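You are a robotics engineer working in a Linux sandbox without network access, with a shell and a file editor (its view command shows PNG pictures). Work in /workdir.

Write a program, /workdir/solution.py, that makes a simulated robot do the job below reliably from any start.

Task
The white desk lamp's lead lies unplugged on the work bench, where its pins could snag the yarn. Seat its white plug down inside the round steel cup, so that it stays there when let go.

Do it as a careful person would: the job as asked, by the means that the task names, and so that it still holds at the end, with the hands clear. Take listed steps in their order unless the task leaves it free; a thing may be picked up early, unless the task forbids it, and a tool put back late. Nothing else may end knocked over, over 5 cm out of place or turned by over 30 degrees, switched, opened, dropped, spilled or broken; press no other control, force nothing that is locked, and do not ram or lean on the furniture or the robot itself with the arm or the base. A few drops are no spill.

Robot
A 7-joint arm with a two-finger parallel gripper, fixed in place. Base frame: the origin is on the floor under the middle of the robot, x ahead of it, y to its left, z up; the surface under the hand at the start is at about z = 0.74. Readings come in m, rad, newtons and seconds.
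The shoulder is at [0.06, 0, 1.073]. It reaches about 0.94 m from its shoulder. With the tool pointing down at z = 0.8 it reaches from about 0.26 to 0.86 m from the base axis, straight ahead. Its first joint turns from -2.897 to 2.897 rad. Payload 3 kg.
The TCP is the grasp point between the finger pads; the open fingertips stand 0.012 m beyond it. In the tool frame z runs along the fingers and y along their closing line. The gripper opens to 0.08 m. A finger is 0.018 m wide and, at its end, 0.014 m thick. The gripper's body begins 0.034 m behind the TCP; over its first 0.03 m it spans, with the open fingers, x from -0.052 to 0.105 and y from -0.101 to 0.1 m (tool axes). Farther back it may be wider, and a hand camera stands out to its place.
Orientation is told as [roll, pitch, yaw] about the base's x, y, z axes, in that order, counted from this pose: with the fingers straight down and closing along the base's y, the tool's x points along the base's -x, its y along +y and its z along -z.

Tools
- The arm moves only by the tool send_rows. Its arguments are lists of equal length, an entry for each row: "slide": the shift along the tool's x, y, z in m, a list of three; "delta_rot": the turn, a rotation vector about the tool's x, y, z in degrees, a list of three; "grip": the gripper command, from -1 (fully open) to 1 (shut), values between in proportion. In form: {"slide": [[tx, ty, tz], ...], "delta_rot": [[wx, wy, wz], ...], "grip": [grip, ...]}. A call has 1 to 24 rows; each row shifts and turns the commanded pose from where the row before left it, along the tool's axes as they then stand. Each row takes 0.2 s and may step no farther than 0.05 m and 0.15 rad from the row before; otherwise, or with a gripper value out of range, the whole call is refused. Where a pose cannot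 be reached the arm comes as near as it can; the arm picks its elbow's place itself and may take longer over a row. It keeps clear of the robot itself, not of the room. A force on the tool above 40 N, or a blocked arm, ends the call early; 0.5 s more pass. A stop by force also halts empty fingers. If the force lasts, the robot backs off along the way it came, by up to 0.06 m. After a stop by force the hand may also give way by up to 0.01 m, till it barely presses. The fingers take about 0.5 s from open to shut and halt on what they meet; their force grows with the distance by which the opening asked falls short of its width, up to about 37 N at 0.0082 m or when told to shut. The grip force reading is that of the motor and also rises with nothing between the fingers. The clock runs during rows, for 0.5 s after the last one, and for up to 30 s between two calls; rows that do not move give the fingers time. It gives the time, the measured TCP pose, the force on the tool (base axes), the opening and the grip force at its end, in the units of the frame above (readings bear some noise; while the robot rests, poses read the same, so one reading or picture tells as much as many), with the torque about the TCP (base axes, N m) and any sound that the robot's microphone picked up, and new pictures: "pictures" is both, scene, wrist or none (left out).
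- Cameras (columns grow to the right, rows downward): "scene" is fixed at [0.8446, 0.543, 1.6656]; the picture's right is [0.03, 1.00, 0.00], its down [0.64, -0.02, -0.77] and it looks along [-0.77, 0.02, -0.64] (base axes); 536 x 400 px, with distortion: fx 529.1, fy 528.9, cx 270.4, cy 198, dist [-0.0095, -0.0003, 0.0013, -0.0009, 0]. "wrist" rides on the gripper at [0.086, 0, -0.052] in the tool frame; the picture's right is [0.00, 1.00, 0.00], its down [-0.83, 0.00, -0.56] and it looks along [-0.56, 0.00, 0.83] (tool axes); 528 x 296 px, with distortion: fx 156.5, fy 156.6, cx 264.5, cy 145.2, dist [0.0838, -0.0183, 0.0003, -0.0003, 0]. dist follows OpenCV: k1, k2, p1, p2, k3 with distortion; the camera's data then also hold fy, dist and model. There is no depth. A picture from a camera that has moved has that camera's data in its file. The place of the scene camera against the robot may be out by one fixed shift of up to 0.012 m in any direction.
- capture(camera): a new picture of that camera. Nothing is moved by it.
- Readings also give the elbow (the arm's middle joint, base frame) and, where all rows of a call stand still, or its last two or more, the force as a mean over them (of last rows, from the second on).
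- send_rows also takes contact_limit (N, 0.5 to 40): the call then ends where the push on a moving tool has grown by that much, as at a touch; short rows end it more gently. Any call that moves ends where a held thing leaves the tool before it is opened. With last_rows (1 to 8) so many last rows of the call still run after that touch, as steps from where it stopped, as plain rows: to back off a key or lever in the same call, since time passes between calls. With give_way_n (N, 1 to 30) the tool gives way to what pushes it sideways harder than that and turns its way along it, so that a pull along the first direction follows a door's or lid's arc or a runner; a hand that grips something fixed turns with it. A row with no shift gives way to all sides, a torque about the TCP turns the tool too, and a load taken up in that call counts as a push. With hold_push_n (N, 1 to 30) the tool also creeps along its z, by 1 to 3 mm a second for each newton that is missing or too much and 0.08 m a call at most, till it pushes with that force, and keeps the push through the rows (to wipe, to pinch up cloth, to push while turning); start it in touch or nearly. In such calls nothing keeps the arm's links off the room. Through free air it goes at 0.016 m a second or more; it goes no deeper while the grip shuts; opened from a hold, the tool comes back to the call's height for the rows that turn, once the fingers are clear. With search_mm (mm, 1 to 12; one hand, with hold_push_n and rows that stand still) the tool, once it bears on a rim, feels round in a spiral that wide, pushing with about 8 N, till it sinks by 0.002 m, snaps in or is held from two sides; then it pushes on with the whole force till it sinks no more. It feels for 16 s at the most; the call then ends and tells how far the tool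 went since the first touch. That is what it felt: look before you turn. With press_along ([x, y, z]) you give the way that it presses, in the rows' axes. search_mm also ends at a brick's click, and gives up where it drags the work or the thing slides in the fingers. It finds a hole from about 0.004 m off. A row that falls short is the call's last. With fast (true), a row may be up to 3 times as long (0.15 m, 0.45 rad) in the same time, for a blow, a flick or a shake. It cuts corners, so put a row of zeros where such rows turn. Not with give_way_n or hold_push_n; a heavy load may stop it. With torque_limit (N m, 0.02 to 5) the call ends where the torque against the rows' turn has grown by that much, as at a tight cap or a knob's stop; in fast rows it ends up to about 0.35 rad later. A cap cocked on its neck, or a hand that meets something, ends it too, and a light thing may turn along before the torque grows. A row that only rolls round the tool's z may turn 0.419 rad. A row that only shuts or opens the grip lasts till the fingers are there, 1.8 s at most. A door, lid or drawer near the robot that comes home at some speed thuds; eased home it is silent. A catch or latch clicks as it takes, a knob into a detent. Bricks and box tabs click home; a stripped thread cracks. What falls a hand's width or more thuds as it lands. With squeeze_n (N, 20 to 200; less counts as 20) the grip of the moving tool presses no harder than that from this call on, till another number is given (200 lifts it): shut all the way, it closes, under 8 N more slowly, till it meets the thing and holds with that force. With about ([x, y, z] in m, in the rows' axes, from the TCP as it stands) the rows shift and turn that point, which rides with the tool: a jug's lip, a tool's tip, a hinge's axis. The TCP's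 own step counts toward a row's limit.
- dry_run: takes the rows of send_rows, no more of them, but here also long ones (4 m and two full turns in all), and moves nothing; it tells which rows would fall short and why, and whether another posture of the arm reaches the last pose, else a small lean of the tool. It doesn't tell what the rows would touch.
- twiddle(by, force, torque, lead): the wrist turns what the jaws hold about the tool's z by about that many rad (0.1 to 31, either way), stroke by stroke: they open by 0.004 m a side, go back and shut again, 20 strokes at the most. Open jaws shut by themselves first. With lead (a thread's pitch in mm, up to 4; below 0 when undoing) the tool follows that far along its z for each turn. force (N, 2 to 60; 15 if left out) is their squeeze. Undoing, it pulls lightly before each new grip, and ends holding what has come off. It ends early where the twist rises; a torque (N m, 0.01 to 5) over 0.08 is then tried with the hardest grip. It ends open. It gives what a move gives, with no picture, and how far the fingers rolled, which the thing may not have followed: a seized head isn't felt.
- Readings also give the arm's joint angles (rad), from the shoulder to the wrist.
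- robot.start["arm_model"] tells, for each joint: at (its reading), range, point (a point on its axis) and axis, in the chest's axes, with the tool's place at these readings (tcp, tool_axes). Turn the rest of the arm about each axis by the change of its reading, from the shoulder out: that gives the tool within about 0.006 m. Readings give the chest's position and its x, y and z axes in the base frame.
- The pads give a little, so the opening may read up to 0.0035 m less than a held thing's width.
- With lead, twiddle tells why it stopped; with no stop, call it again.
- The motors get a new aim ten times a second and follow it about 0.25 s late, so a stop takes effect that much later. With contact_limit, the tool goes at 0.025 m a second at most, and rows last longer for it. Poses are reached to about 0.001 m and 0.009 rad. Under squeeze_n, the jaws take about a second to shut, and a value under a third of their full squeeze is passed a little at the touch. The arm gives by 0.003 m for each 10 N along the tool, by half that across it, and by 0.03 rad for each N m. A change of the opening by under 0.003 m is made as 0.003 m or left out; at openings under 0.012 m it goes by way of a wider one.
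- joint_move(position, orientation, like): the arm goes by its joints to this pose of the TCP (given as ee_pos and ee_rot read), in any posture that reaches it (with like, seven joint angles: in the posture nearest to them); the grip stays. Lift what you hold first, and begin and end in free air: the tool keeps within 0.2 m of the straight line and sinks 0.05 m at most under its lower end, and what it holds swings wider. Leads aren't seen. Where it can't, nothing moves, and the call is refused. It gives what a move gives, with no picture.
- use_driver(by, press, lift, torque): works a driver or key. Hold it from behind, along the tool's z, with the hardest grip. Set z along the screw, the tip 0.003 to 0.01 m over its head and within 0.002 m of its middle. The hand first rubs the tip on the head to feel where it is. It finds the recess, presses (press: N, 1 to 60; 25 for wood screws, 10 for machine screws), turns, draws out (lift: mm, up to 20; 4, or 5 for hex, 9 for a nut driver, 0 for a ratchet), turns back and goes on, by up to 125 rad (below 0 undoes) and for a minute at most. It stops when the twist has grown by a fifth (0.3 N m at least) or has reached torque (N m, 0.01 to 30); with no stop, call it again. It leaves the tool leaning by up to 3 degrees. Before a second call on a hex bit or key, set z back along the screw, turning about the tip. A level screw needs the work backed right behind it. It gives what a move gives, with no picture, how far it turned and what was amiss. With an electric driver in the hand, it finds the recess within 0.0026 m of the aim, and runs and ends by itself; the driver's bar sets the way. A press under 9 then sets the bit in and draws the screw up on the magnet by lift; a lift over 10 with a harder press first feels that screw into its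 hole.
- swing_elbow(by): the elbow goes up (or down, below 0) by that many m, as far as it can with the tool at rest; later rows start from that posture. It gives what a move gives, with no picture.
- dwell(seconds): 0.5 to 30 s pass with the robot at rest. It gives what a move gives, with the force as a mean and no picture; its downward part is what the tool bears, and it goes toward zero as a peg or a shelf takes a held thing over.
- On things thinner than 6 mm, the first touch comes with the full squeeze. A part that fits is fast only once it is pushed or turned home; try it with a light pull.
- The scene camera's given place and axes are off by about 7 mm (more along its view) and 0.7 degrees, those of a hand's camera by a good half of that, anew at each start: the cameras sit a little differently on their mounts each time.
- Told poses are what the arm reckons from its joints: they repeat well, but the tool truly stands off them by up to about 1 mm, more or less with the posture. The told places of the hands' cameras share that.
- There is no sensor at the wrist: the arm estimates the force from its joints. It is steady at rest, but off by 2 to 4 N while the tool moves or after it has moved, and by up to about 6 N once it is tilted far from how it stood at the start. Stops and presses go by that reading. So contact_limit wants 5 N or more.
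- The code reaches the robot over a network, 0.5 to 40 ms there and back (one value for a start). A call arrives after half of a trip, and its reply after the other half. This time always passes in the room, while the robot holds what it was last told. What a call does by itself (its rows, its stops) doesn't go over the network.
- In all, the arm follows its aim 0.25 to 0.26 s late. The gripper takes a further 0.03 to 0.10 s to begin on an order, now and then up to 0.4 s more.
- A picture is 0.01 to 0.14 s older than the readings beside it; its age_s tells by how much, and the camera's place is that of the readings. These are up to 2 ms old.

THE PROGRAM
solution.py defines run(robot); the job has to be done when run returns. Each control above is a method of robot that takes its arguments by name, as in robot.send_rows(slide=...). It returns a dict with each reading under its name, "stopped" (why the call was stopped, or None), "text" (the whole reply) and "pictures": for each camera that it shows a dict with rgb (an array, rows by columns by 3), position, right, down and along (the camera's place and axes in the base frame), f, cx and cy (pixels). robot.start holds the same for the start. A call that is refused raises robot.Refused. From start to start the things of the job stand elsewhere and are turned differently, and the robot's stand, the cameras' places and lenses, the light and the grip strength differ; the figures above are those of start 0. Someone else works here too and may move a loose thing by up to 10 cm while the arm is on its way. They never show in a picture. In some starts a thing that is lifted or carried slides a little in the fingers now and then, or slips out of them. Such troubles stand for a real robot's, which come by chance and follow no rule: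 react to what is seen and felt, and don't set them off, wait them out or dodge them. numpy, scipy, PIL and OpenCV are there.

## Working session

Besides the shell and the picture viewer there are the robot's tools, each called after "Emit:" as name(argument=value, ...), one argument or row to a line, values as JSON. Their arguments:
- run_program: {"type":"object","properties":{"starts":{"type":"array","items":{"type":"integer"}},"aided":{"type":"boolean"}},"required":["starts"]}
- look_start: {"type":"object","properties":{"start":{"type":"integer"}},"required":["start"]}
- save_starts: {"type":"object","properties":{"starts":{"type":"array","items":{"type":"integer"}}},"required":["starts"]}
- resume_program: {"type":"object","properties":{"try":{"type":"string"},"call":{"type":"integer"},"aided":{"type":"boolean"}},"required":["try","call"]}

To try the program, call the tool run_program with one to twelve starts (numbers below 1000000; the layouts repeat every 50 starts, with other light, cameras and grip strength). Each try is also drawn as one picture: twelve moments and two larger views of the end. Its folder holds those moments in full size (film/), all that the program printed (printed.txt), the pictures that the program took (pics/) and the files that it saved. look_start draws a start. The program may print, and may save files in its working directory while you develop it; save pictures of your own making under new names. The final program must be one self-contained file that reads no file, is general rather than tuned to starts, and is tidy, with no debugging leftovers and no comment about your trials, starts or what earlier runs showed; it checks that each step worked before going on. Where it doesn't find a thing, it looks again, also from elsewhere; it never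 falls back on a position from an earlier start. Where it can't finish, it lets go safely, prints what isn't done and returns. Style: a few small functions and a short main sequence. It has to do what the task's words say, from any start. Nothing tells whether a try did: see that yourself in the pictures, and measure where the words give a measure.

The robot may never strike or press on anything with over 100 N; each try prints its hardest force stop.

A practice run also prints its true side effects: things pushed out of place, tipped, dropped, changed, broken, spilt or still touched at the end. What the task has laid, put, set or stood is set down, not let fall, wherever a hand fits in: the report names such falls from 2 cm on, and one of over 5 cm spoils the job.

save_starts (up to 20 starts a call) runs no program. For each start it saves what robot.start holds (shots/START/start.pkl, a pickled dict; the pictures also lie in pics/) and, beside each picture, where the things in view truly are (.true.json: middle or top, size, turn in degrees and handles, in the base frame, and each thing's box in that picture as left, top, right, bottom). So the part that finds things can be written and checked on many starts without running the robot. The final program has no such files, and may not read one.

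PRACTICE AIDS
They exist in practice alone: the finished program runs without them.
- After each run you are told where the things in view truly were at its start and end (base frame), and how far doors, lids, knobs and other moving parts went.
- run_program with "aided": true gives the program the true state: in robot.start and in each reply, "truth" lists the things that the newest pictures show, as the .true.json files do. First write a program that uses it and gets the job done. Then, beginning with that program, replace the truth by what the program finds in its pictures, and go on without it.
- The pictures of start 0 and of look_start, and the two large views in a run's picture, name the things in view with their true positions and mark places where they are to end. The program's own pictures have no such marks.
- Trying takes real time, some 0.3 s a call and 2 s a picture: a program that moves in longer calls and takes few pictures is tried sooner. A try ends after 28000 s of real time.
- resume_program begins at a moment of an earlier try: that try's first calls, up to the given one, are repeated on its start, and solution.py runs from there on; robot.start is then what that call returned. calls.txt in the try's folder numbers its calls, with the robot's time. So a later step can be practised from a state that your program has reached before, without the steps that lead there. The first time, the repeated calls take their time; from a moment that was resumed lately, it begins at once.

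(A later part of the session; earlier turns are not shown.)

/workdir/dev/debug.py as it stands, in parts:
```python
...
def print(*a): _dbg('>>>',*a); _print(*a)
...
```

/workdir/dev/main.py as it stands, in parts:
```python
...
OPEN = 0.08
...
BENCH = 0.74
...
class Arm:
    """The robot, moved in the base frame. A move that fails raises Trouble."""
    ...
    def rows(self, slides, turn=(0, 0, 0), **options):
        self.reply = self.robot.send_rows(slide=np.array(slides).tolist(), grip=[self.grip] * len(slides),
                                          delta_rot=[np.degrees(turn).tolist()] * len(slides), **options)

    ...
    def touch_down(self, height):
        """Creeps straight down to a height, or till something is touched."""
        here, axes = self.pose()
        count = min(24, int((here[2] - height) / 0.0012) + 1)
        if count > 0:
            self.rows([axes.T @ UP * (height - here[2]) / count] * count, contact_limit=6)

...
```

```bash
cd /workdir && cut -c1-200 runs/053_start1045/dbg.txt; sed -n 1,40p runs/053_start1045/calls.txt | tr '\n' ';'
```

```text
#0 start t=0.0 tcp [-0.1785, 0.3697, 1.0741] plug [0.11, 0.784, 0.761] 15 cup [0.051 0.637 0.744] None
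     find_plug err mm [-11.3  -4.2   5. ]
     find_cup err mm [-5.3 -4.5]
#1 get_ready t=18.6 tcp [0.083, 0.4596, 1.0802] plug [0.11, 0.784, 0.761] 15 cup [0.051 0.637 0.798] 0
#2 search_cup t=20.2 tcp [0.083, 0.4597, 1.0802] plug [0.11, 0.784, 0.761] 15 cup [0.051 0.637 0.798] 0
     find_cup err mm [ 1.7 -2.2]
     find_plug err mm [0.8 0.2 5. ]
#3 look_at_cup t=23.8 tcp [0.0522, 0.6047, 0.9644] plug [0.11, 0.784, 0.761] 15 cup [0.051 0.637 0.798] 0
     find_cup err mm [ 1.  -1.6]
#4 shift_cup t=26.4 tcp [0.0524, 0.6228, 0.9007] plug [0.11, 0.784, 0.761] 15 cup [0.051 0.637 0.798] 0
     find_cup err mm [ 1.3 -0.9]
#5 look_at_cup t=43.7 tcp [0.0439, 0.5451, 0.9651] plug [0.11, 0.784, 0.761] 15 cup [0.042 0.575 0.798] 0
     find_cup err mm [ 0.7 -1.3]
#6 search_cup t=46.2 tcp [0.0896, 0.4597, 1.08] plug [0.11, 0.784, 0.761] 15 cup [0.042 0.575 0.798] 0
     find_cup err mm [ 1.4 -1.8]
     find_plug err mm [ 1.  -2.2  5. ]
#7 look_at_plug t=50.1 tcp [0.1408, 0.6541, 0.9549] plug [0.11, 0.784, 0.761] 15 cup [0.042 0.575 0.798] 0
     find_plug err mm [-0.3  0.9  5. ]
     find_cup None
    ! touch_down pick_up t 58.4 [0.1478, 0.7366, 0.7541] F [-0.5, -2.3, 0.8] w 0.0237 stopped in row 9: the force on the tool passed its limit at 40 N (the  
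#8 look_under_hand t=68.6 tcp [0.1367, 0.6528, 0.9749] plug [0.117, 0.649, 0.905] 78 cup [0.042 0.575 0.798] 0
     find_hanging_plug err mm [-5.7  7.  -2.4]
#9 look_under_hand t=72.0 tcp [0.0426, 0.5894, 0.9812] plug [0.046, 0.573, 0.91] 87 cup [0.042 0.575 0.798] 0
     find_hanging_plug err mm [-7.1 -0.2 -6.2]
     find_cup err mm [ 0.9 -1.6]
#10 look_under_hand t=73.7 tcp [0.0453, 0.5897, 0.9816] plug [0.047, 0.573, 0.91] 85 cup [0.042 0.575 0.798] 0
     find_hanging_plug err mm [-7.4 -0.1 -4.8]
     find_cup err mm [ 1.  -1.5]
#11 look_under_hand t=75.7 tcp [0.049, 0.5904, 0.9672] plug [0.047, 0.573, 0.896] 83 cup [0.042 0.575 0.798] 0
     find_hanging_plug err mm [-7.9  0.  -3.6]
     find_cup err mm [ 1.  -0.4]
#12 look_under_hand t=77.5 tcp [0.0529, 0.5915, 0.9624] plug [0.049, 0.574, 0.891] 81 cup [0.042 0.575 0.798] 0
     find_hanging_plug err mm [-7.7 -0.1 -3.4]
     find_cup err mm [ 0.9 -0.6]
#13 lower_plug t=80.5 tcp [0.055, 0.5927, 0.9487] plug [0.049, 0.575, 0.878] 80 cup [0.042 0.575 0.798] 0
     find_cup err mm [ 0.7 -1.5]
     find_hanging_plug err mm [-7.6 -0.2 -3.2]
#14 lower_plug t=82.5 tcp [0.0544, 0.5919, 0.9377] plug [0.048, 0.574, 0.867] 80 cup [0.042 0.575 0.798] 0
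     find_cup err mm [0.5 0.3]
     find_hanging_plug err mm [-7.7 -0.  -3.2]
#15 lower_plug t=84.8 tcp [0.0544, 0.5924, 0.9247] plug [0.048, 0.575, 0.854] 79 cup [0.042 0.575 0.798] 0
     find_cup err mm [-0.   0.2]
     find_hanging_plug err mm [-8.1  0.6 -1.3]
#16 lower_plug t=86.8 tcp [0.0549, 0.5925, 0.9137] plug [0.048, 0.575, 0.843] 79 cup [0.042 0.575 0.798] 0
     find_cup err mm [-0.  -0.3]
     find_hanging_plug err mm [-8.9  4.1 -1.3]
#17 look_into_cup t=95.0 tcp [0.0422, 0.6151, 0.9397] plug [0.048, 0.579, 0.788] 84 cup [0.042 0.576 0.798] 0
     find_cup err mm [-0.6 -0.8]
     way out 65
#18 look_at_cup t=96.9 tcp [0.0418, 0.5453, 0.9652] plug [0.048, 0.579, 0.788] 84 cup [0.042 0.576 0.798] 0
     find_cup err mm [ 0.7 -1.8]
#19 shift_cup t=99.8 tcp [0.0377, 0.5629, 0.8993] plug [0.048, 0.579, 0.788] 84 cup [0.042 0.576 0.798] 0
     find_cup err mm [-0.5 -1.2]
#20 look_at_cup t=120.1 tcp [0.0525, 0.6055, 0.965] plug [0.057, 0.639, 0.792] 79 cup [0.051 0.635 0.798] 0
     find_cup err mm [ 1.9 -1.4]
#21 look_into_cup t=122.0 tcp [0.0521, 0.6732, 0.9395] plug [0.057, 0.639, 0.792] 79 cup [0.051 0.635 0.798] 0
     find_cup err mm [ 0.6 -0.2]
     way out 68
>>> The plug is in the cup.
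1 3.1 s joint_move;2 4.3 s joint_move;3 5.5 s joint_move;4 6.7 s joint_move;5 7.9 s joint_move;6 9.0 s joint_move;7 10.4 s joint_move;8 11.8 s joint_move;9 13.3 s joint_move;10 14.8 s joint_move;11 16.6 s joint_move;12 17.9 s joint_move;13 18.6 s send_rows;14 19.5 s send_rows;15 20.2 s send_rows;16 23.0 s send_rows;17 23.8 s send_rows;18 24.6 s send_rows;19 25.7 s send_rows;20 26.4 s send_rows;21 29.6 s send_rows;22 31.0 s send_rows;23 31.7 s send_rows;24 34.5 s send_rows;25 35.2 s send_rows;26 36.6 s send_rows;27 37.5 s send_rows;28 40.1 s send_rows;29 41.8 s send_rows;30 43.0 s send_rows;31 43.7 s send_rows;32 45.5 s send_rows;33 46.2 s send_rows;34 49.4 s send_rows;35 50.1 s send_rows;36 51.4 s send_rows;37 53.5 s send_rows;38 54.9 s send_rows;39 56.2 s send_rows;40 58.4 s send_rows;
```

View /workdir/runs/053_start1045/film.png

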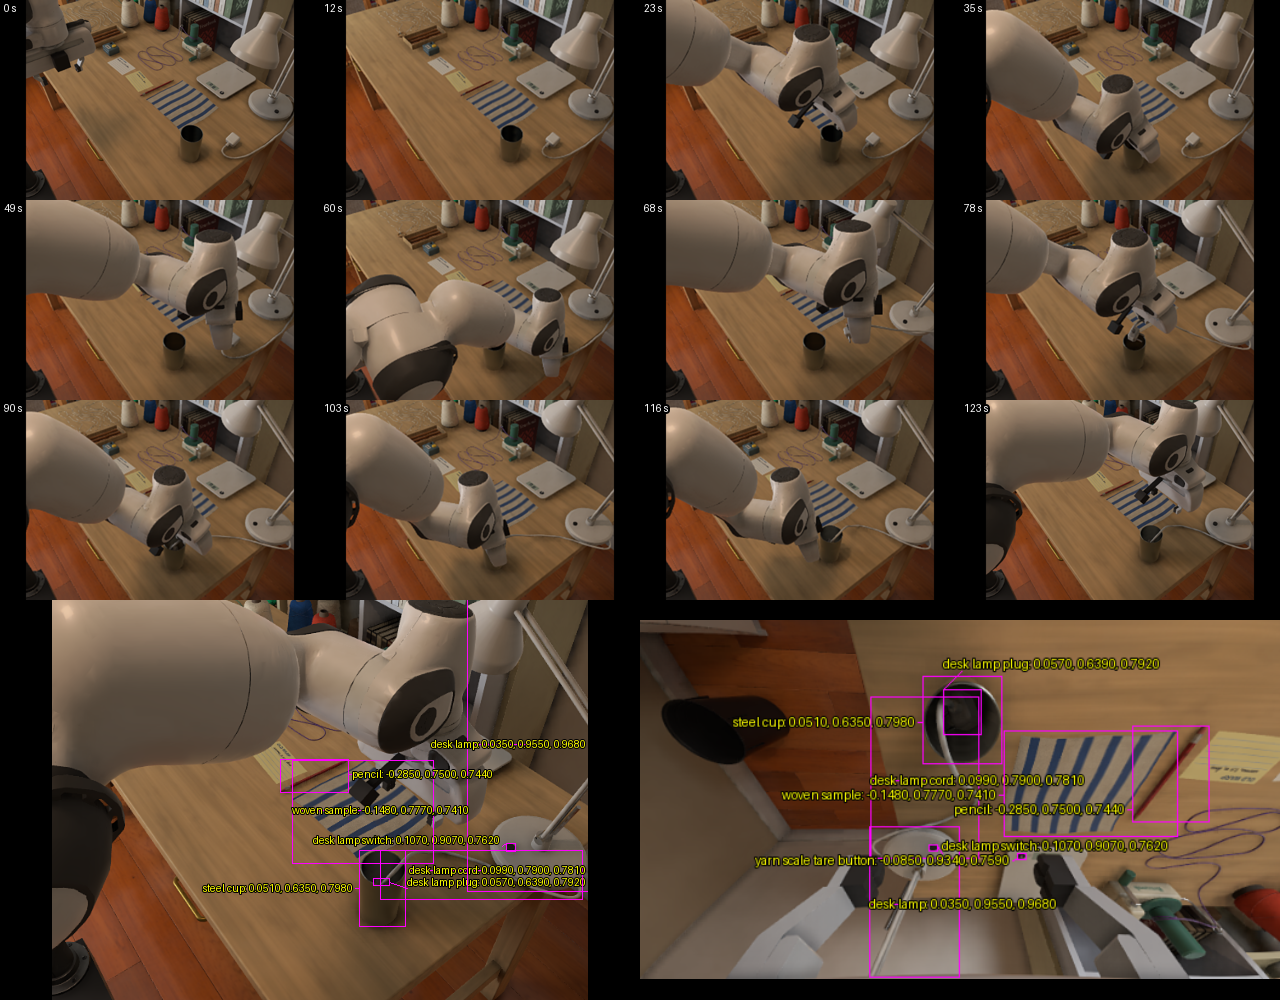

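```bash
cd /workdir && cat > dev/exp14.py <<'E'

def run(robot):
    arm=Arm(robot); arm.grip=1-2*0.024/OPEN
    _print(robot.start['text'][:900])
    arm.touch_down(BENCH+0.011); _print(arm.reply['text'][:1200])
    arm.rows([[0,0,0]],pictures='both')
E
cat dev/main.py dev/debug.py dev/exp14.py > solution.py; grep -h "touch_down pick_up" runs/0[345]*/dbg.txt | awk '{print $8,$14,$17,$18}' | sort | uniq -c | sort -k2 | awk '{print $2,$4,$5}' | tr '\n' ' ' | cut -c1-1500; grep -l "40 N" runs/*/dbg.txt
```

```text
0.7527] row 8: 0.7528] row 8: 0.7529] row 8: 0.7532] row 9: 0.7533] row 8: 0.7534] row 9: 0.7534] row 9: 0.7534] row 9: 0.7535] row 8: 0.7535] row 9: 0.7535] row 8: 0.7536] row 2: 0.7536] row 2: 0.7536] row 8: 0.7536] row 9: 0.7536] row 9: 0.7536] row 9: 0.7536] row 9: 0.7536] row 10: 0.7537] row 9: 0.7537] row 8: 0.7538] row 9: 0.7538] row 9: 0.7538] row 9: 0.7539] row 2: 0.7539] row 9: 0.7539] row 9: 0.7539] row 8: 0.7539] row 9: 0.7539] row 9: 0.7541] row 9: 0.7541] row 9: 0.7541] row 9: 0.7541] row 9: 0.7541] row 9: 0.7542] row 9: 0.7542] row 8: 0.7542] row 9: 0.7542] row 10: 0.7543] row 9: 0.7543] row 9: 0.7543] row 8: 0.7543] row 9: 0.7543] row 9: 0.7544] row 2: 0.7544] row 3: 0.7544] row 2: 0.7544] row 9: 0.7544] row 8: 0.7545] row 3: 0.7545] row 8: 0.7545] row 9: 0.7545] row 9: 0.7546] row 3: 0.7546] row 9: 0.754] row 4: 0.754] row 8: 0.754] row 9: 0.754] row 9: 0.754] row 9: 0.754] row 10: 0.7551] row 8: 0.7554] row 9: 0.7559] row 9: 0.755] row 3: 0.7572] row 5: 0.7572] row 10: 0.7573] row 5: 0.7573] row 9: 0.7574] row 7: 0.7576] row 9: 0.7578] row 6: 0.7581] row 5: 0.7583] row 4: 0.7585] row 6: 0.7585] row 8: 0.7586] row 7: 0.7587] row 6: 0.758] row 5: 
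runs/030_start0/dbg.txt
runs/053_start1045/dbg.txt
```

Emit:
resume_program(
  try="053_start1045",
  call=39,
  aided=true,
)

```text
start 1045: the program ran to its end; ended at 58 s after 2 calls; force stops 0; side effects: steel cup was pushed out of place; picture: runs/054_start1045/film.png
truly, at the start (base frame, m): desk lamp plug middle [0.11, 0.784, 0.761], turned 2.0 degrees; steel cup top [0.051, 0.637, 0.744], turned -139.0 degrees
truly, at the end (base frame, m): desk lamp plug middle [0.107, 0.791, 0.761], turned 1.0 degrees; steel cup middle [0.042, 0.575, 0.798], turned -139.0 degrees; desk lamp cord middle [0.155, 0.941, 0.744]; desk lamp switch middle [0.117, 1.023, 0.762], slid to -0.0 (shut 0.0, open 0.002); desk lamp middle [0.07, 0.951, 0.968], turned 0.0 degrees; woven sample middle [-0.148, 0.777, 0.741], its own corners [[-0.256, 0.671, 0.742], [-0.039, 0.676, 0.741], [-0.043, 0.876, 0.741], [-0.26, 0.871, 0.741]], 100% lying open; yarn scale middle [-0.14, 1.02, 0.749], turned 0.0 degrees; pencil middle [-0.285, 0.75, 0.744], turned 88.0 degrees
truly, parts that move: yarn scale tare button slides from 0 (shut) to 2 (open) mm: -0 at the start, -0 to -0 on the way, -0 at the end; tool drawer slides from 0 (shut) to 300 (open) mm: 0 at the start, 0 to 0 on the way, 0 at the end; desk lamp switch slides from 0 (shut) to 2 (open) mm: -0 at the start, -0 to -0 on the way, -0 at the end
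time_s: 54.6
ee_pos: [0.1479, 0.7368, 0.7618]
ee_rot: [-0.002, -0.213, 0.777]
wrist_force: [0.2, -1.2, 0.1]
ft_torque: [0.17, 0.09, 0.03]
grip_width: 0.0237
gripper_force: 0.1
joint angles: [1.309, 0.981, 0.192, 1.436, -0.506, 0.618, 1.025]
elbow: [0.124, 0.301, 1.182]
joints allow a turn about the tool's z of: [1.745, -4.887]
chest position: [0.0001, -0.0001, 1.073]
chest axes: [[1.0, 0.0, 0.0], [0.0, 1.0, 0.0], [0.0, 0.0, 1.0]]
time_s: 57.2
ee_pos: [0.1477, 0.7366, 0.7542]
ee_rot: [-0.002, -0.211, 0.777]
wrist_force: [0.3, -2.1, 0.4]
ft_torque: [0.17, 0.17, 0.22]
grip_width: 0.0237
gripper_force: 0.3
joint angles: [1.311, 0.997, 0.188, 1.428, -0.506, 0.611, 1.026]
elbow: [0.1241, 0.3029, 1.177]
joints allow a turn about the tool's z of: [1.745, -4.887]
chest position: [0.0001, -0.0001, 1.073]
chest axes: [[1.0, 0.0, 0.0], [0.0, 1.0, 0.0], [0.0, 0.0, 1.0]]
stopped in row 10: the force on the tool changed by as much as was asked; the commanded pose now lies on the row's line, as far along as the tool got
```

```bash
cd /workdir && ls runs/053_start1045/film runs/054_start1045/film | tr '\n' ' '; grep "40 N" runs/030_start0/dbg.txt | cut -c1-220; python - <<'E'
import cv2,glob,numpy as np
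a=cv2.imread(glob.glob('runs/053_start1045/film/*_60s.png')[0]); b=cv2.imread(sorted(glob.glob('runs/054_start1045/film/*.png'))[-1])
w=cv2.imread(sorted(glob.glob('runs/054_start1045/pics/*wrist.png'))[-1])
print(a.shape,b.shape)
w=cv2.resize(w[120:296,150:386],(a.shape[1],a.shape[0]))
cv2.imwrite('tmp/v.png',np.hstack([a,b,w]))
E
```

```text
runs/053_start1045/film: 00_0s.png 01_12s.png 02_23s.png 03_35s.png 04_49s.png 05_60s.png 06_68s.png 07_78s.png 08_90s.png 09_103s.png 10_116s.png 11_123s.png  runs/054_start1045/film: 00_0s.png 01_6s.png 02_12s.png 03_18s.png 04_23s.png 05_28s.png 06_34s.png 07_40s.png 08_48s.png 09_53s.png 10_58s.png 11_58s.png     ! touch_down pick_up t 63.0 [0.144, 0.6897, 0.7545] F [2.0, -1.6, 0.1] w 0.0236 stopped in row 9: the force on the tool passed its limit at 40 N (the  
(400, 640, 3) (400, 640, 3)
```

View /workdir/tmp/v.png

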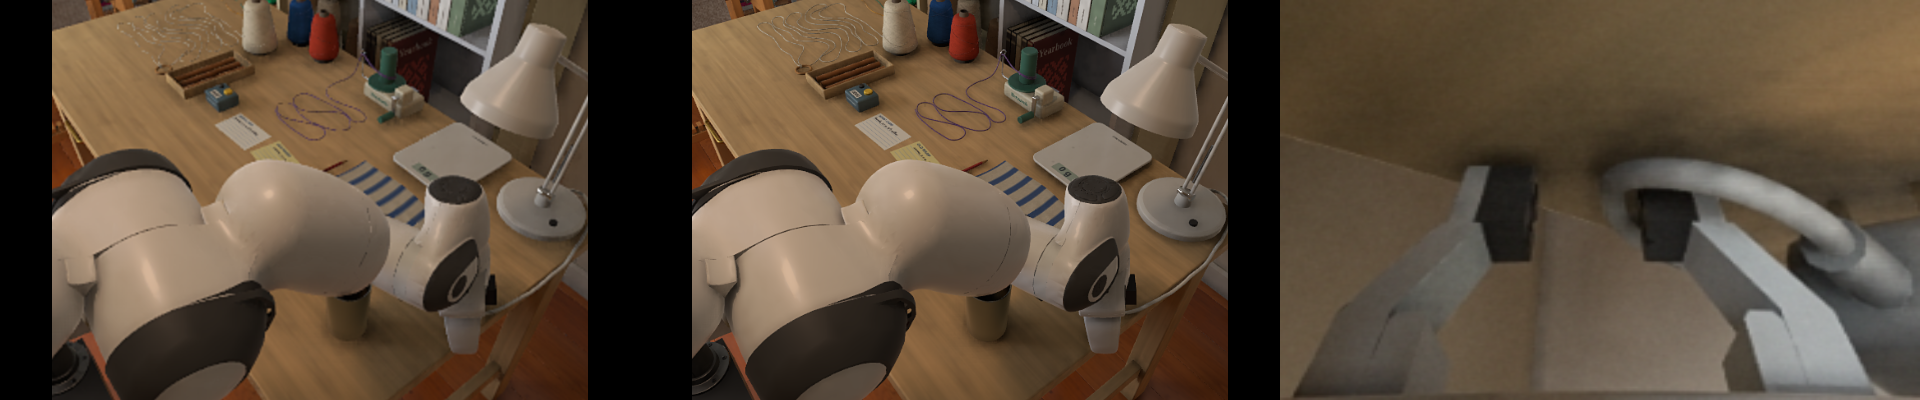

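```bash
cd /workdir; wc -l dev/main.py; cat dev/main.py
```

```text
656 dev/main.py
"""Seat the desk lamp's plug in the steel cup.

The plug and the fingers do not fit into the cup together, so the hand pinches
the lead just behind the plug and lowers the plug in on it.
"""
from collections import namedtuple
from contextlib import suppress
from itertools import chain

import cv2
import numpy as np
from scipy import ndimage
from scipy.spatial.transform import Rotation

UP = np.array([0.0, 0.0, 1.0])
FLAT = np.array([1.0, 1.0, 0.0])
DOWN = np.diag([-1.0, 1.0, -1.0])  # the tool's axes at ee_rot = 0

# The robot (m, rad).
SHOULDER = np.array([0.06, 0.0, 0.0])
REACH = 0.92
CAMERA = np.array([0.086, 0.0, -0.052])
FINGERTIP = np.array([[9, 49.4, 9.3], [9, 38.6, 9], [0, 37.9, 7],  # outline of an open black tip, tool frame
                      [-9, 40.6, -5.2], [-9, 49, -5.4], [9, 49.6, -5.6]]) / 1000
ROUND_THE_MAST = [  # postures that bring the forearm from behind the robot's mast to its front
    [2.0, -1.0, 0.9, 2.3, 0.8, 1.6, 1.8], [2.3, -1.2, 0.6, 2.5, 0.6, 1.8, 1.8],
    [2.6, -1.3, 0.3, 2.6, 0.3, 1.85, 1.8], [2.8, -1.4, 0.1, 2.6, 0.1, 1.94, 1.8],
    [2.6, -1.5, 0, 2.6, 0, 2.04, 1.8], [2.2, -1.5, 0, 2.6, 0, 2.04, 1.5],
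    [1.8, -1.5, 0, 2.6, 0, 2.04, 1.0], [1.3, -1.5, 0, 2.6, 0, 2.04, 0.5],
    [1.3, -1.0, 0, 2.6, 0, 1.54, 0], [1.3, -0.4, 0, 2.3, 0, 1.24, 0]]
LEAN = -0.21  # keeps the wrist clear of the lamp's shade
OPEN = 0.08

# The things (m).
BENCH = 0.74
RIM = BENCH + 0.115
MOUTH = 0.033  # the cup's inner radius
HOLD_AT = 0.094  # along the lead, from the middle of the plug
HANG = (0.016, 0.072)  # the held plug's middle: to the camera's side of the TCP, and under it
PLUG_FOOT = 0.029  # from the hanging plug's middle down to its lowest corner
CARRY = RIM + HANG[1] + PLUG_FOOT + 0.025  # the TCP's height at which the plug clears the cup
HAND_ROOM = 0.17  # from the pinch to the cup's middle
PULL = 0.45  # the plug can be taken this far from its place before the lead would tip the lamp
BOW = 0.6  # turn of the hand over the cup, so that slack lead lies in one bow towards the bench's middle
OVERRUN = 0.045  # the filled cup is carried this far past its place and back, or the bent lead would push it off

Plug = namedtuple("Plug", "middle hold heading lamp")


class Trouble(Exception):
    """A step did not work."""


# ---------------------------------------------------------------- geometry

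def unit(vector):
    return vector / np.linalg.norm(vector, axis=-1, keepdims=True)


def level(angle):
    return np.stack([np.cos(angle), np.sin(angle), np.zeros_like(angle)], -1)


def bearing(vector):
    return np.arctan2(vector[1], vector[0])


def apart(a, b):
    return np.linalg.norm((a - b) * FLAT, axis=-1)


def at_height(point, height):
    return point * FLAT + height * UP


def inward(point):
    """The level direction from a point to the robot."""
    return unit((SHOULDER - point) * FLAT)


def hand_axes(camera_side, lean=LEAN):
    """The tool's axes with the fingers down and the camera on the given side."""
    x = unit(camera_side * FLAT)
    return np.column_stack([x, np.cross(x, UP), -UP]) @ Rotation.from_rotvec([0, lean, 0]).as_matrix()


def pose_of(reply):
    return np.array(reply["ee_pos"], float), Rotation.from_euler("xyz", reply["ee_rot"]).as_matrix() @ DOWN


def level_grid(middle, reach, pitch, height):
    ticks = np.arange(-reach, reach, pitch)
    return np.stack(np.broadcast_arrays(middle[0] + ticks, middle[1] + ticks[:, None], height), -1)


def rings(radii, count=36):
    return np.multiply.outer(radii, level(np.arange(count) * 2 * np.pi / count)).reshape(-1, 3)


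def climb(score, start, spans, rounds):
    """The best point and its score, from ever finer grids along the rows of spans."""
    steps = np.stack(np.meshgrid(*[np.linspace(-1, 1, 11)] * len(spans)), -1).reshape(-1, len(spans)) @ spans
    for shrink in 3.0 ** np.arange(rounds):
        trials = start + steps / shrink
        scores = score(trials)
        start = trials[np.argmax(scores)]
    return start, scores.max()


# ---------------------------------------------------------------- seeing

class View:
    """A picture whose layers can be read at points of the base frame."""

    def __init__(self, shot, shift=0.0):
        self.eye = np.array(shot["position"], float) + shift
        self.axes = np.array([shot["right"], shot["down"], shot["along"]], float)
        self.focal = np.array([shot["f"], shot["fy"]])
        self.middle = np.array([shot["cx"], shot["cy"]])
        self.dist = shot["dist"]
        red, green, blue = np.log(cv2.GaussianBlur(np.float32(shot["rgb"]), (0, 0), 0.6) + 8).transpose(2, 0, 1)
        self.light, self.warmth, self.tint = (red + green + blue) / 3, red - blue, green - (red + blue) / 2

    def read(self, layer, points, outside=0.0):
        local = (points - self.eye) @ self.axes.T
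        xy = local[..., :2] / np.maximum(local[..., 2:], 1e-3)
        r2 = np.minimum((xy ** 2).sum(-1, keepdims=True), 4.0)
        uv = xy * (1 + self.dist[0] * r2 + self.dist[1] * r2 ** 2) * self.focal + self.middle
        return ndimage.map_coordinates(layer, [uv[..., 1], uv[..., 0]], order=1, cval=outside)

    def wood_and_white(self, near, reach=0.0, shade=0.6):
        """Layers for bare wood and for white plastic (up to shade darker), judged against the bench near a point."""
        points = level_grid(near, max(reach, 0.3), 0.01, BENCH)
        light, warmth, tint = (self.read(layer, points) for layer in (self.light, self.warmth, self.tint))
        bench = (tint > 0.035) & (warmth > 0.4) & (warmth < 1.0) & (light > 4.2)
        if bench.sum() > 20:
            bench &= tint > np.percentile(tint[bench], 90) - 0.03  # a wall of much the same colour is less yellow
            light, warmth = np.median(light[bench]), np.median(warmth[bench])
        else:
            light, warmth = 4.7, 0.7
        paler, lighter = warmth - self.warmth, self.light - light
        wood = (abs(paler) < 0.16) & (self.tint > 0.025) & (lighter > -1.0)
        white = np.clip(paler / 0.48, 0, 1) * (paler < 0.85) * np.clip((lighter + shade) / 0.3, 0, 1)
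        return np.float32(wood), np.float32(white)


def mount_error(replies):
    """How far the hand's camera sits off its told place (tool frame), from the open fingertips."""
    sides = np.roll(FINGERTIP, -1, 0) - FINGERTIP
    edge = (FINGERTIP + np.linspace(0.15, 0.85, 5)[:, None, None] * sides).reshape(-1, 3)
    out = unit(np.cross(np.tile(sides, (5, 1)), edge - CAMERA))
    out *= 0.0012 * np.sign(np.sum(out * (edge - FINGERTIP.mean(0)), -1, keepdims=True))
    edge, out = (np.vstack([one, one * [1, -1, 1]]) for one in (edge, out))
    looks = [(View(reply["pictures"]["wrist"]), *pose_of(reply)) for reply in replies]

    def contrast(shifts):
        points = np.stack([edge + out, edge - out])[:, None] - shifts[:, None]
        lights = np.array([view.read(view.light, tcp + points @ axes.T) for view, tcp, axes in looks])
        return np.tanh(lights[:, 0] - lights[:, 1]).mean((0, 2))

    return climb(contrast, np.zeros(3), 0.011 * np.eye(3), 3)[0]


def find_cup(view, near=SHOULDER, reach=REACH):
    """The middle of the cup's rim: a dark disc of the mouth's size over wood. None if it is not seen."""
    def contrast(middles, gap, count):
        inner, outer = (view.read(view.light, middles[:, None] + rings(MOUTH + d, count), np.nan) for d in (-gap, gap))
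        return np.nan_to_num(np.tanh(outer - inner) * (inner < np.log(90))).mean(-1)

    wood, _ = view.wood_and_white(near, reach)
    grid = level_grid(near, reach, 0.005, RIM).reshape(-1, 3)
    rough = contrast(grid, 0.007, 24)
    best, best_score = None, 0.36
    while rough.max() > 0.5:
        peak = grid[np.argmax(rough)]
        rough[apart(grid, peak) < 0.04] = 0
        middle, score = climb(lambda m: contrast(m, 0.002, 60), peak, 0.008 * np.eye(3)[:2], 3)
        on_bench = view.read(wood, at_height(middle, BENCH) + rings([0.05, 0.08, 0.11])).mean()
        if score > best_score and on_bench > 0.25:
            best, best_score = middle, score
    return best


def trace_lead(view, white, plug):
    """Beam search for the thin white line that leaves the plug: its lengths, its points, how clear it is."""
    step = 0.006
    lengths = np.arange(0.022, 0.146, step)
    heading = np.arange(90) * np.pi / 45
    paths, score = (plug + lengths[0] * level(heading))[:, None], np.zeros(len(heading))
    for length in lengths[1:]:
        turns = np.linspace(-0.35, 0.35, 9) * (0.1 if length < 0.036 else 1.0)  # the sleeve is stiff
        parent, turn = np.repeat(np.arange(len(paths)), len(turns)), np.tile(turns, len(paths))
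        heading = heading[parent] + turn
        height = BENCH + np.interp(length, [0, 0.035, 0.085], [0.026, 0.017, 0.0035])
        point = at_height(paths[parent, -1] + step * level(heading), height)
        across = np.multiply.outer([-0.008, -0.0015, 0.0015, 0.008], level(heading + np.pi / 2))
        score = score[parent] + [-0.5, 0.5, 0.5, -0.5] @ view.read(white, point + across) - 0.8 * turn ** 2
        order = np.argsort(-score)
        cells = np.round(np.column_stack([point[:, :2] / 0.0012, heading / 0.1]))[order]
        keep = order[np.sort(np.unique(cells, axis=0, return_index=True)[1])[:300]]
        paths = np.concatenate([paths[parent], point[:, None]], 1)[keep]
        heading, score = heading[keep], score[keep]
    return lengths, paths[0], score[0] / (len(lengths) - 1)


def find_plug(view, near=SHOULDER, reach=REACH, least_score=0.22):
    """The lying plug: a small white block on wood that has a lead. None if it is not seen."""
    wood, white = view.wood_and_white(near, reach)
    pitch = 0.002
    grid = level_grid(near, reach, pitch, BENCH + 0.026)
    thicker_than_lead = cv2.getStructuringElement(cv2.MORPH_ELLIPSE, (13, 13))
    blobs, count = ndimage.label(ndimage.binary_opening(view.read(white, grid) > 0.6, thicker_than_lead))
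    best, best_score = None, least_score
    for points in (grid[blobs == label] for label in range(1, count + 1)):
        middle = points.mean(0)
        bare = view.read(wood, at_height(middle, BENCH + 0.01) + rings([0.045, 0.06])).mean()
        if 0.0007 < len(points) * pitch ** 2 < 0.004 and bare > 0.55:
            lengths, lead, clearness = trace_lead(view, white, middle)
            if clearness * bare ** 2 > best_score:
                k = np.argmin(abs(lengths - HOLD_AT))
                lamp = lead[-1] + 0.2 * unit(lead[-1] - lead[-4])
                best = Plug(middle, lead[k], unit(lead[k - 3] - lead[k + 2]), lamp)
                best_score = clearness * bare ** 2
    return best


def find_hanging_plug(view, tcp, axes):
    """The middle of the plug's body as it hangs under the fingers. None if it is not there."""
    ahead = unit(axes[:, 0] * FLAT)
    expected = tcp + HANG[0] * ahead - HANG[1] * UP
    plane = np.array([axes[:, 1], np.cross(unit(expected - view.eye), axes[:, 1])])
    _, white = view.wood_and_white(tcp, shade=0.85)
    ring = rings(1.0, 48)[:, :2]
    outline = ring / np.linalg.norm(ring / [0.0145, 0.022], 3, axis=1, keepdims=True)

    def fit(poses):
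        turned = np.einsum("nij,kj->nki", Rotation.from_rotvec(poses * UP).as_matrix()[:, :2, :2], outline)
        core, inner, outer = (expected + (poses[:, None, :2] + size * turned) @ plane for size in (0.45, 0.85, 1.15))
        edge = np.tanh(2 * (view.read(view.light, inner) - view.read(view.light, outer)))
        edge = np.maximum(edge, view.read(white, inner) - view.read(white, outer))
        return (edge + view.read(white, core) - 1).mean(-1)

    pose, score = climb(fit, np.array([0.01, 0.0, 0.0]), np.diag([0.025, 0.025, 0.5]), 4)
    ray = expected + pose[:2] @ plane - view.eye
    depth = max((expected - view.eye) @ way / (ray @ way) for way in (ahead, UP))  # it hangs no higher or nearer
    plug = view.eye + depth * ray
    return plug if score > 0.55 and plug[2] > expected[2] - 0.03 else None


def lead_out_of_cup(view, cup):
    """The way the lead leaves the cup. None unless it crosses the rim just once and the mouth is clear."""
    _, white = view.wood_and_white(cup)
    round_rim = view.read(white, cup + rings(MOUTH + np.array([-0.006, 0.0, 0.006]), 72)).reshape(3, -1) > 0.5
    ways = rings(1.0, 72)[ndimage.maximum_filter1d(round_rim, 11, mode="wrap").all(0)]
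    mouth_filled = view.read(white, cup + rings([0.008, 0.016, 0.024])).mean() > 0.4
    if mouth_filled or not len(ways) or np.linalg.norm(ways.mean(0)) < 0.8:
        return None
    return unit(ways.mean(0))


def crowds(cup, plug, spare=0.0):
    """Whether the cup stands where the hand has to be to pinch the lead."""
    return np.minimum(apart(cup, plug.hold), apart(cup, plug.middle) - 0.03) < HAND_ROOM + spare


def free_spot(view, cup, plug, origin):
    """Bare wood near the cup, on the robot's side, where the cup leaves the hand room at the plug."""
    wood, _ = view.wood_and_white(cup)
    spots = level_grid(cup, 0.3, 0.01, BENCH).reshape(-1, 3)
    bare = view.read(wood, spots[:, None] + rings([0.015, 0.035, 0.05], 20)).mean(-1) > 0.95
    spots = spots[bare & ~crowds(spots, plug, 0.02) & (apart(spots, origin) < PULL)]
    if not len(spots):
        raise Trouble("there is no free spot for the cup")
    return at_height(spots[np.argmin(apart(spots, cup) + apart(spots, SHOULDER) * 0.6)], RIM)


# ---------------------------------------------------------------- moving

class Arm:
    """The robot, moved in the base frame. A move that fails raises Trouble."""

    def __init__(self, robot):
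        self.robot, self.reply = robot, robot.start
        self.grip, self.mount = -1.0, np.zeros(3)

    def pose(self):
        return pose_of(self.reply)

    def rows(self, slides, turn=(0, 0, 0), **options):
        self.reply = self.robot.send_rows(slide=np.array(slides).tolist(), grip=[self.grip] * len(slides),
                                          delta_rot=[np.degrees(turn).tolist()] * len(slides), **options)

    def move(self, goal, axes=None, step=0.03, **options):
        here, now = self.pose()
        turn = Rotation.from_matrix(now.T @ (now if axes is None else axes)).as_rotvec()
        count = int(max(np.linalg.norm(goal - here) / step, np.linalg.norm(turn) / 0.12)) + 1
        slides = Rotation.from_rotvec(np.outer(np.arange(count) / count, -turn)).apply(now.T @ (goal - here) / count)
        for first in range(0, count, 24):
            self.rows(slides[first:first + 24], turn / count, **options)
            if self.reply["stopped"]:
                raise Trouble(self.reply["stopped"])
        if np.linalg.norm(self.pose()[0] - goal) > 0.006:
            raise Trouble("the arm does not reach its goal")

    def touch_down(self, height):
        """Creeps straight down to a height, or till something is touched."""
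        here, axes = self.pose()
        count = min(24, int((here[2] - height) / 0.0012) + 1)
        if count > 0:
            self.rows([axes.T @ UP * (height - here[2]) / count] * count, contact_limit=6)

    def rise(self, height):
        here = self.pose()[0]
        if here[2] < height:
            self.move(at_height(here, height), step=0.012)

    def jaws(self, width, **options):
        self.grip = 1 - 2 * width / OPEN
        self.rows([[0, 0, 0]], **options)
        return self.reply["grip_width"]

    def holds_lead(self):
        return self.grip > 0.9 and 0.003 < self.reply["grip_width"] < 0.009

    def look(self, camera="wrist"):
        self.rows([[0, 0, 0]], pictures=camera)
        return View(self.reply["pictures"][camera], self.pose()[1] @ self.mount if camera == "wrist" else 0.0)

    def look_from(self, goal, axes):
        self.move(goal, axes)
        return self.look()

    def swing(self, goal, axes, posture):
        self.reply = self.robot.joint_move(position=goal.tolist(), like=[float(angle) for angle in posture],
                                           orientation=Rotation.from_matrix(axes @ DOWN).as_euler("xyz").tolist())
        if self.reply["stopped"]:
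            raise Trouble(self.reply["stopped"])

    def pose_at(self, posture):
        model = self.robot.start["arm_model"]
        tcp, axes = np.array(model["tcp"], float), np.array(model["tool_axes"], float).T
        for axis, point, reading, angle in list(zip(model["axis"], model["point"], model["at"], posture))[::-1]:
            turn = Rotation.from_rotvec(unit(np.array(axis, float)) * (angle - reading)).as_matrix()
            tcp, axes = point + turn @ (tcp - point), turn @ axes
        return tcp + self.robot.start["chest position"], axes


# ---------------------------------------------------------------- the steps

def viewpoint(focus, aside):
    """A pose from which the hand's camera overlooks a place, swung aside round the robot."""
    reach = np.clip(apart(focus, SHOULDER) - 0.3, 0.36, 0.46)
    tcp = SHOULDER + reach * level(min(bearing(focus - SHOULDER) + aside, 1.95)) + (BENCH + 0.34) * UP
    return tcp, hand_axes(tcp - focus + 0.1 * inward(focus))


def rough_place(start):
    """Where to look first: the plug or the cup as the scene camera shows them, else beyond the hand."""
    view, tcp = View(start["pictures"]["scene"]), pose_of(start)[0]
    plug, cup = find_plug(view), find_cup(view)
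    if plug:
        return plug.middle
    return tcp - 0.3 * inward(tcp) if cup is None else cup


def get_ready(arm, focus):
    """Brings the arm to the work, round the mast if need be, and calibrates the hand's camera."""
    tcp, axes = viewpoint(focus, 0.0)
    posture = [bearing(tcp - SHOULDER), 0.3, 0, 1.8, 0, 1.05, 0]
    try:
        arm.swing(tcp, axes, posture)
    except arm.robot.Refused:
        for between in [np.add(arm.reply["joint angles"], [0.9, 0, 0, 0, 0, 0, 0])] + ROUND_THE_MAST:
            with suppress(arm.robot.Refused):
                arm.swing(*arm.pose_at(between), between)
        arm.swing(tcp, axes, posture)
    arm.look()
    arm.mount = mount_error([arm.robot.start, arm.reply])


def search_cup(arm, focus):
    """Sweeps the hand's camera round the robot till the cup is found; also gives the view that showed it."""
    arm.rise(RIM + 0.07)
    for turn in (0.0, -0.4, -0.8, -0.2, 0.4, 0.8):
        view = arm.look_from(*viewpoint(SHOULDER + Rotation.from_rotvec(turn * UP).apply(focus - SHOULDER), 0.0))
        cup = find_cup(view)
        if cup is not None:
            return cup, view
    raise Trouble("the cup is not seen")


def search_plug(arm, cup, overview):
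    """Finds the plug near the cup: in the overview, else from other sides."""
    other_views = (arm.look_from(*viewpoint(cup, aside)) for aside in (0.0, -0.4, -0.7, 0.35))
    for view in chain([overview], other_views):
        plug = find_plug(view, cup, PULL + 0.05, 0.1) or find_plug(arm.look("scene"), cup, PULL + 0.05)
        if plug:
            return plug
    raise Trouble("the plug is not seen")


def look_at_cup(arm, cup):
    """Finds the cup again from above the place where it was, else from farther off."""
    above = cup + 0.03 * inward(cup) + 0.11 * UP, hand_axes(inward(cup))
    for pose, reach in ((above, 0.14), (viewpoint(cup, 0.0), 0.4), (viewpoint(cup, -0.4), 0.4)):
        found = find_cup(arm.look_from(*pose), cup, reach)
        if found is not None:
            return found
    raise Trouble("the cup is not seen")


def shift_cup(arm, cup, spot, side, overrun):
    """Carries the cup just clear of the bench and sets it down on the spot, the camera on the given side."""
    arm.jaws(OPEN)
    cup = find_cup(arm.look_from(cup + 0.012 * side + 0.045 * UP, hand_axes(side)), cup, 0.015)
    if cup is None:
        raise Trouble("the cup has been moved")
    grasp = RIM - 0.015
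    try:
        arm.move(at_height(cup, grasp), step=0.005, contact_limit=8)
        if abs(arm.jaws(0, squeeze_n=20) - 0.069) > 0.006:
            raise Trouble("the cup is not in the jaws")
        for point in (cup, spot - overrun * side, spot):
            arm.move(at_height(point, grasp + 0.004), step=0.006)
        arm.touch_down(grasp)
    finally:
        arm.jaws(OPEN, squeeze_n=200)
        arm.move(arm.pose()[0] + 0.075 * side, step=0.008)  # straight up, a fingertip would hook the lead
        arm.rise(RIM + 0.05)
    cup = look_at_cup(arm, spot)
    if apart(cup, spot) > 0.02:
        raise Trouble("the cup did not arrive")
    return cup


def way_to_lead(plug):
    """Points from the air on the robot's side, under the lamp's shade, down to just over the lead."""
    stages = ((0.085, 0.235), (0.015, 0.125), (0.0, 0.07), (0.0, 0.021))
    return [at_height(plug.hold + back * inward(plug.hold), BENCH + height) for back, height in stages]


def look_at_plug(arm, plug):
    """Finds the plug again from close by, till it is where it was expected; also gives the view."""
    for _ in range(3):
        if plug.heading @ inward(plug.hold) < -0.75:
            raise Trouble("the wrist does not turn as far as the plug points")
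        view = arm.look_from(way_to_lead(plug)[0] - 0.02 * UP, hand_axes(plug.heading))
        expected, plug = plug, find_plug(view, plug.middle, 0.16)
        if not plug:
            break
        if apart(plug.hold, expected.hold) < 0.02 and plug.heading @ expected.heading > 0.9:
            return plug, view
    raise Trouble("the plug is not seen from close by")


def look_under_hand(arm, cup=None):
    """Finds the hanging plug, and the cup if one is expected; if need be with the hand moved on and turned."""
    tcp, axes = arm.pose()
    facing = bearing(axes[:, 0])
    for ahead, turn in ((0.0, 0.0), (0.025, -0.3), (0.05, 0.3)):
        if ahead:
            arm.move(at_height(tcp + ahead * level(facing), CARRY), hand_axes(level(facing + turn)), step=0.012)
        view = arm.look()
        if not arm.holds_lead():
            raise Trouble("the lead has slipped out of the jaws")
        plug = find_hanging_plug(view, *arm.pose())
        rim = None if cup is None else find_cup(view, cup, 0.14)
        if plug is not None and (rim is not None or cup is None):
            return plug, rim
    raise Trouble("the plug is not seen under the fingers" if plug is None else "the cup is not seen")


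def pick_up(arm, plug):
    """Pinches the lead behind the plug and lifts the plug on it."""
    way = way_to_lead(plug)
    arm.jaws(0.024)
    for point in way[1:]:
        arm.move(point, hand_axes(plug.heading), step=0.015)
    arm.touch_down(BENCH + 0.011)
    arm.jaws(0.014)  # a wide finger may have come to rest on the plug
    arm.touch_down(BENCH + 0.012)
    if arm.pose()[0][2] > BENCH + 0.018:
        raise Trouble("the fingers did not get down beside the lead")
    arm.move(arm.pose()[0] + 0.001 * UP)
    arm.jaws(0)
    if not arm.holds_lead():
        raise Trouble("the lead is not in the jaws")
    for point in way[-2::-1]:
        arm.move(point, step=0.012)
    look_under_hand(arm)


def aim_plug(arm, cup, nudge):
    """Brings the hanging plug just over the cup's mouth; gives the cup's and the plug's places."""
    for clearance in (0.02, 0.006, 0.004, 0.004, 0.004):
        plug, cup = look_under_hand(arm, cup)
        tcp = arm.pose()[0]
        shift = cup + nudge + (PLUG_FOOT + clearance) * UP - plug
        if apart(shift, 0) > 0.012:
            shift[2] = max(shift[2], CARRY - tcp[2])
        arm.move(tcp + shift, step=0.006)
        if np.linalg.norm(shift) < 0.005 and clearance < 0.005:
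            break
    return cup, plug + shift


def lower_plug(arm, cup, plug):
    """Lowers the plug in steps. Gives None once it is inside, or the side on which it catches the rim."""
    start, axes = arm.pose()
    for depth in (0.014, 0.026, 0.038, 0.05):
        arm.move(start - depth * UP, step=0.004)
        view = arm.look()
        rim, body = find_cup(view, cup, 0.04), find_hanging_plug(view, *arm.pose())
        if rim is None:
            return np.zeros(3)
        if apart(rim, cup) > 0.006:
            return unit(rim - cup)
        sideways = 0.0 if body is None else (body - plug) @ axes[:, 1]
        if abs(sideways) > 0.009:
            return np.sign(sideways) * axes[:, 1]
    arm.move(at_height(start, max(RIM + 0.017, BENCH + 0.053 + start[2] - plug[2])), step=0.004)
    return None


def put_into_cup(arm, cup, lamp):
    """Carries the hanging plug to the cup, lowers it in and lets go; gives the cup's place."""
    facing = level(bearing(cup - lamp) + BOW)
    arm.move(at_height(cup - HANG[0] * facing, CARRY), hand_axes(facing), step=0.012)
    nudge = np.zeros(3)
    for _ in range(5):
        cup, plug = aim_plug(arm, cup, nudge)
        above = arm.pose()[0][2] + 0.012
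        caught = lower_plug(arm, cup, plug)
        if caught is None:
            arm.jaws(0.022)
            arm.rise(RIM + 0.07)
            return cup
        nudge -= 0.0035 * caught
        arm.rise(above)
    raise Trouble("the plug keeps catching on the rim")


def lay_down(arm, cup, lamp):
    """Lays the hanging plug on the bench, clear of the cup, with its lead drawn out behind it."""
    spot, axes = arm.pose()
    if apart(spot, cup) < 0.13:
        spot = cup + 0.13 * unit((lamp - cup) * FLAT)
        arm.rise(CARRY)
        arm.move(at_height(spot, CARRY), hand_axes(axes[:, 0], 0.0), step=0.012)
    arm.move(at_height(spot, BENCH + HANG[1] + PLUG_FOOT), step=0.012)
    arm.move(at_height(spot - 0.08 * unit(axes[:, 0] * FLAT), BENCH + 0.025), step=0.006, contact_limit=10)


def look_into_cup(arm, cup):
    """Gives the cup's place and the way the lead leaves it; that is None unless the plug is inside."""
    arm.rise(RIM + 0.07)
    for side in (inward(cup), unit(inward(cup) - np.cross(UP, inward(cup)))):
        view = arm.look_from(cup - 0.04 * side + 0.085 * UP, hand_axes(side, 0.0))
        rim = find_cup(view, cup, 0.14)
        cup = look_at_cup(arm, cup) if rim is None else rim
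        way_out = None if rim is None else lead_out_of_cup(view, rim)
        if way_out is not None:
            break
    return cup, way_out


class Job:
    """What is known so far, and the next step that follows from it."""

    def __init__(self, arm):
        self.arm = arm
        self.focus = rough_place(arm.robot.start)
        self.cup = self.home = None  # home: the cup's own place, once it has been stood aside
        self.first = None  # the plug as it lay before it was first taken
        self.way_out = None  # of the lead, while the plug is seen to be in the cup
        self.ready = self.lowered = False
        self.carries = 0

    def carry_cup(self, spot, side, overrun=0.0):
        self.cup = look_at_cup(self.arm, self.cup)
        self.home = self.cup if self.home is None else self.home
        self.cup = shift_cup(self.arm, self.cup, spot, side, overrun)

    def reach_plug(self):
        """Finds the plug from close by, first standing the cup aside if the hand needs its place."""
        for _ in range(3):
            self.cup, overview = search_cup(self.arm, self.focus)
            plug = search_plug(self.arm, self.cup, overview)
            self.focus = plug.middle
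            if not crowds(self.cup, plug):
                plug, view = look_at_plug(self.arm, plug)
                cup = find_cup(view, plug.hold, HAND_ROOM)
                self.cup = self.cup if cup is None else cup
                if not crowds(self.cup, plug, -0.01):
                    return plug
            self.carry_cup(free_spot(overview, self.cup, plug, (self.first or plug).middle), inward(self.cup))
        raise Trouble("the cup stays in the hand's way")

    def seat_plug(self):
        plug = self.reach_plug()
        self.first, self.lowered = self.first or plug, False
        try:
            pick_up(self.arm, plug)
            self.carries += 1
            self.cup = put_into_cup(self.arm, self.cup, self.first.lamp)
            self.lowered = True
        finally:
            if self.arm.holds_lead():
                with suppress(Trouble):
                    lay_down(self.arm, self.cup, self.first.lamp)
            self.arm.jaws(OPEN)  # wide, or a fingertip would hook the lead
            self.arm.rise(RIM + 0.07)

    def cup_is_aside(self):
        return self.home is not None and apart(self.cup, self.home) > 0.03

    def return_cup(self):
        side = inward(self.cup)
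        if self.way_out is None:
            self.carry_cup(self.home, side)
        else:  # the fingers keep off the lead
            self.carry_cup(self.home, self.way_out * np.copysign(1, self.way_out @ side), OVERRUN)

    def advance(self):
        """Looks at how things stand and takes the next step; True once none is left."""
        if not self.ready:
            get_ready(self.arm, self.focus)
            self.ready = True
        self.way_out = None
        if self.lowered:
            self.cup, self.way_out = look_into_cup(self.arm, self.cup)
        if self.way_out is None and self.carries < 2:  # more would drag the lamp ever farther
            self.seat_plug()
        elif self.cup_is_aside():
            self.return_cup()
        else:
            self.arm.rise(CARRY)
            return True
        return False


def run(robot):
    job = Job(Arm(robot))
    for _ in range(7):
        try:
            if job.advance():
                break
        except (Trouble, robot.Refused) as trouble:
            print("Trouble:", trouble)
    with suppress(Trouble, robot.Refused):
        if job.cup_is_aside():
            job.return_cup()
        job.arm.rise(RIM + 0.07)
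    print("Not done: the plug is not seen to be in the cup." if job.way_out is None else "The plug is in the cup.")
    if job.cup_is_aside():
        print("Not done: the cup is not back in its place.")
```

```bash
cd /workdir; ls; ls dev | head -100; ls shots | head -20; ls shots | wc -l; cat shots/0/pics/*scene*.true.json 2>/dev/null | head -120; ls tries 2>/dev/null | tail -5
```

```text
body.py
dev
lib.py
mont.py
motion.py
pics
runs
shots
solution.py
start0
tmp
debug.py
exp10.py
exp11.py
exp12.py
exp13.py
exp14.py
exp2.py
exp3.py
exp4.py
exp5.py
exp6.py
exp7.py
exp8.py
exp9.py
exp_range.py
main.py
main_v1.py
main_v2.py
main_v3.py
main_v4.py
main_v5.py
main_v6.py
vis.py
0
1
10
100
1000
1001
1002
1003
1004
1005
1006
1007
1008
1009
101
1010
1011
1012
1013
1014
130
{"time_s": 0.0, "things": [{"name": "desk lamp plug", "centre": [0.11, 0.739, 0.761], "size": [0.036, 0.04, 0.043], "yaw": 1.0, "tilt": 4, "foot_top_z": [0.739, 0.784], "box": [338, 284, 364, 307]}, {"name": "steel cup", "top": [0.145, 0.645, 0.744], "size": [0.045, 0.045], "yaw": -174.0}]}
```

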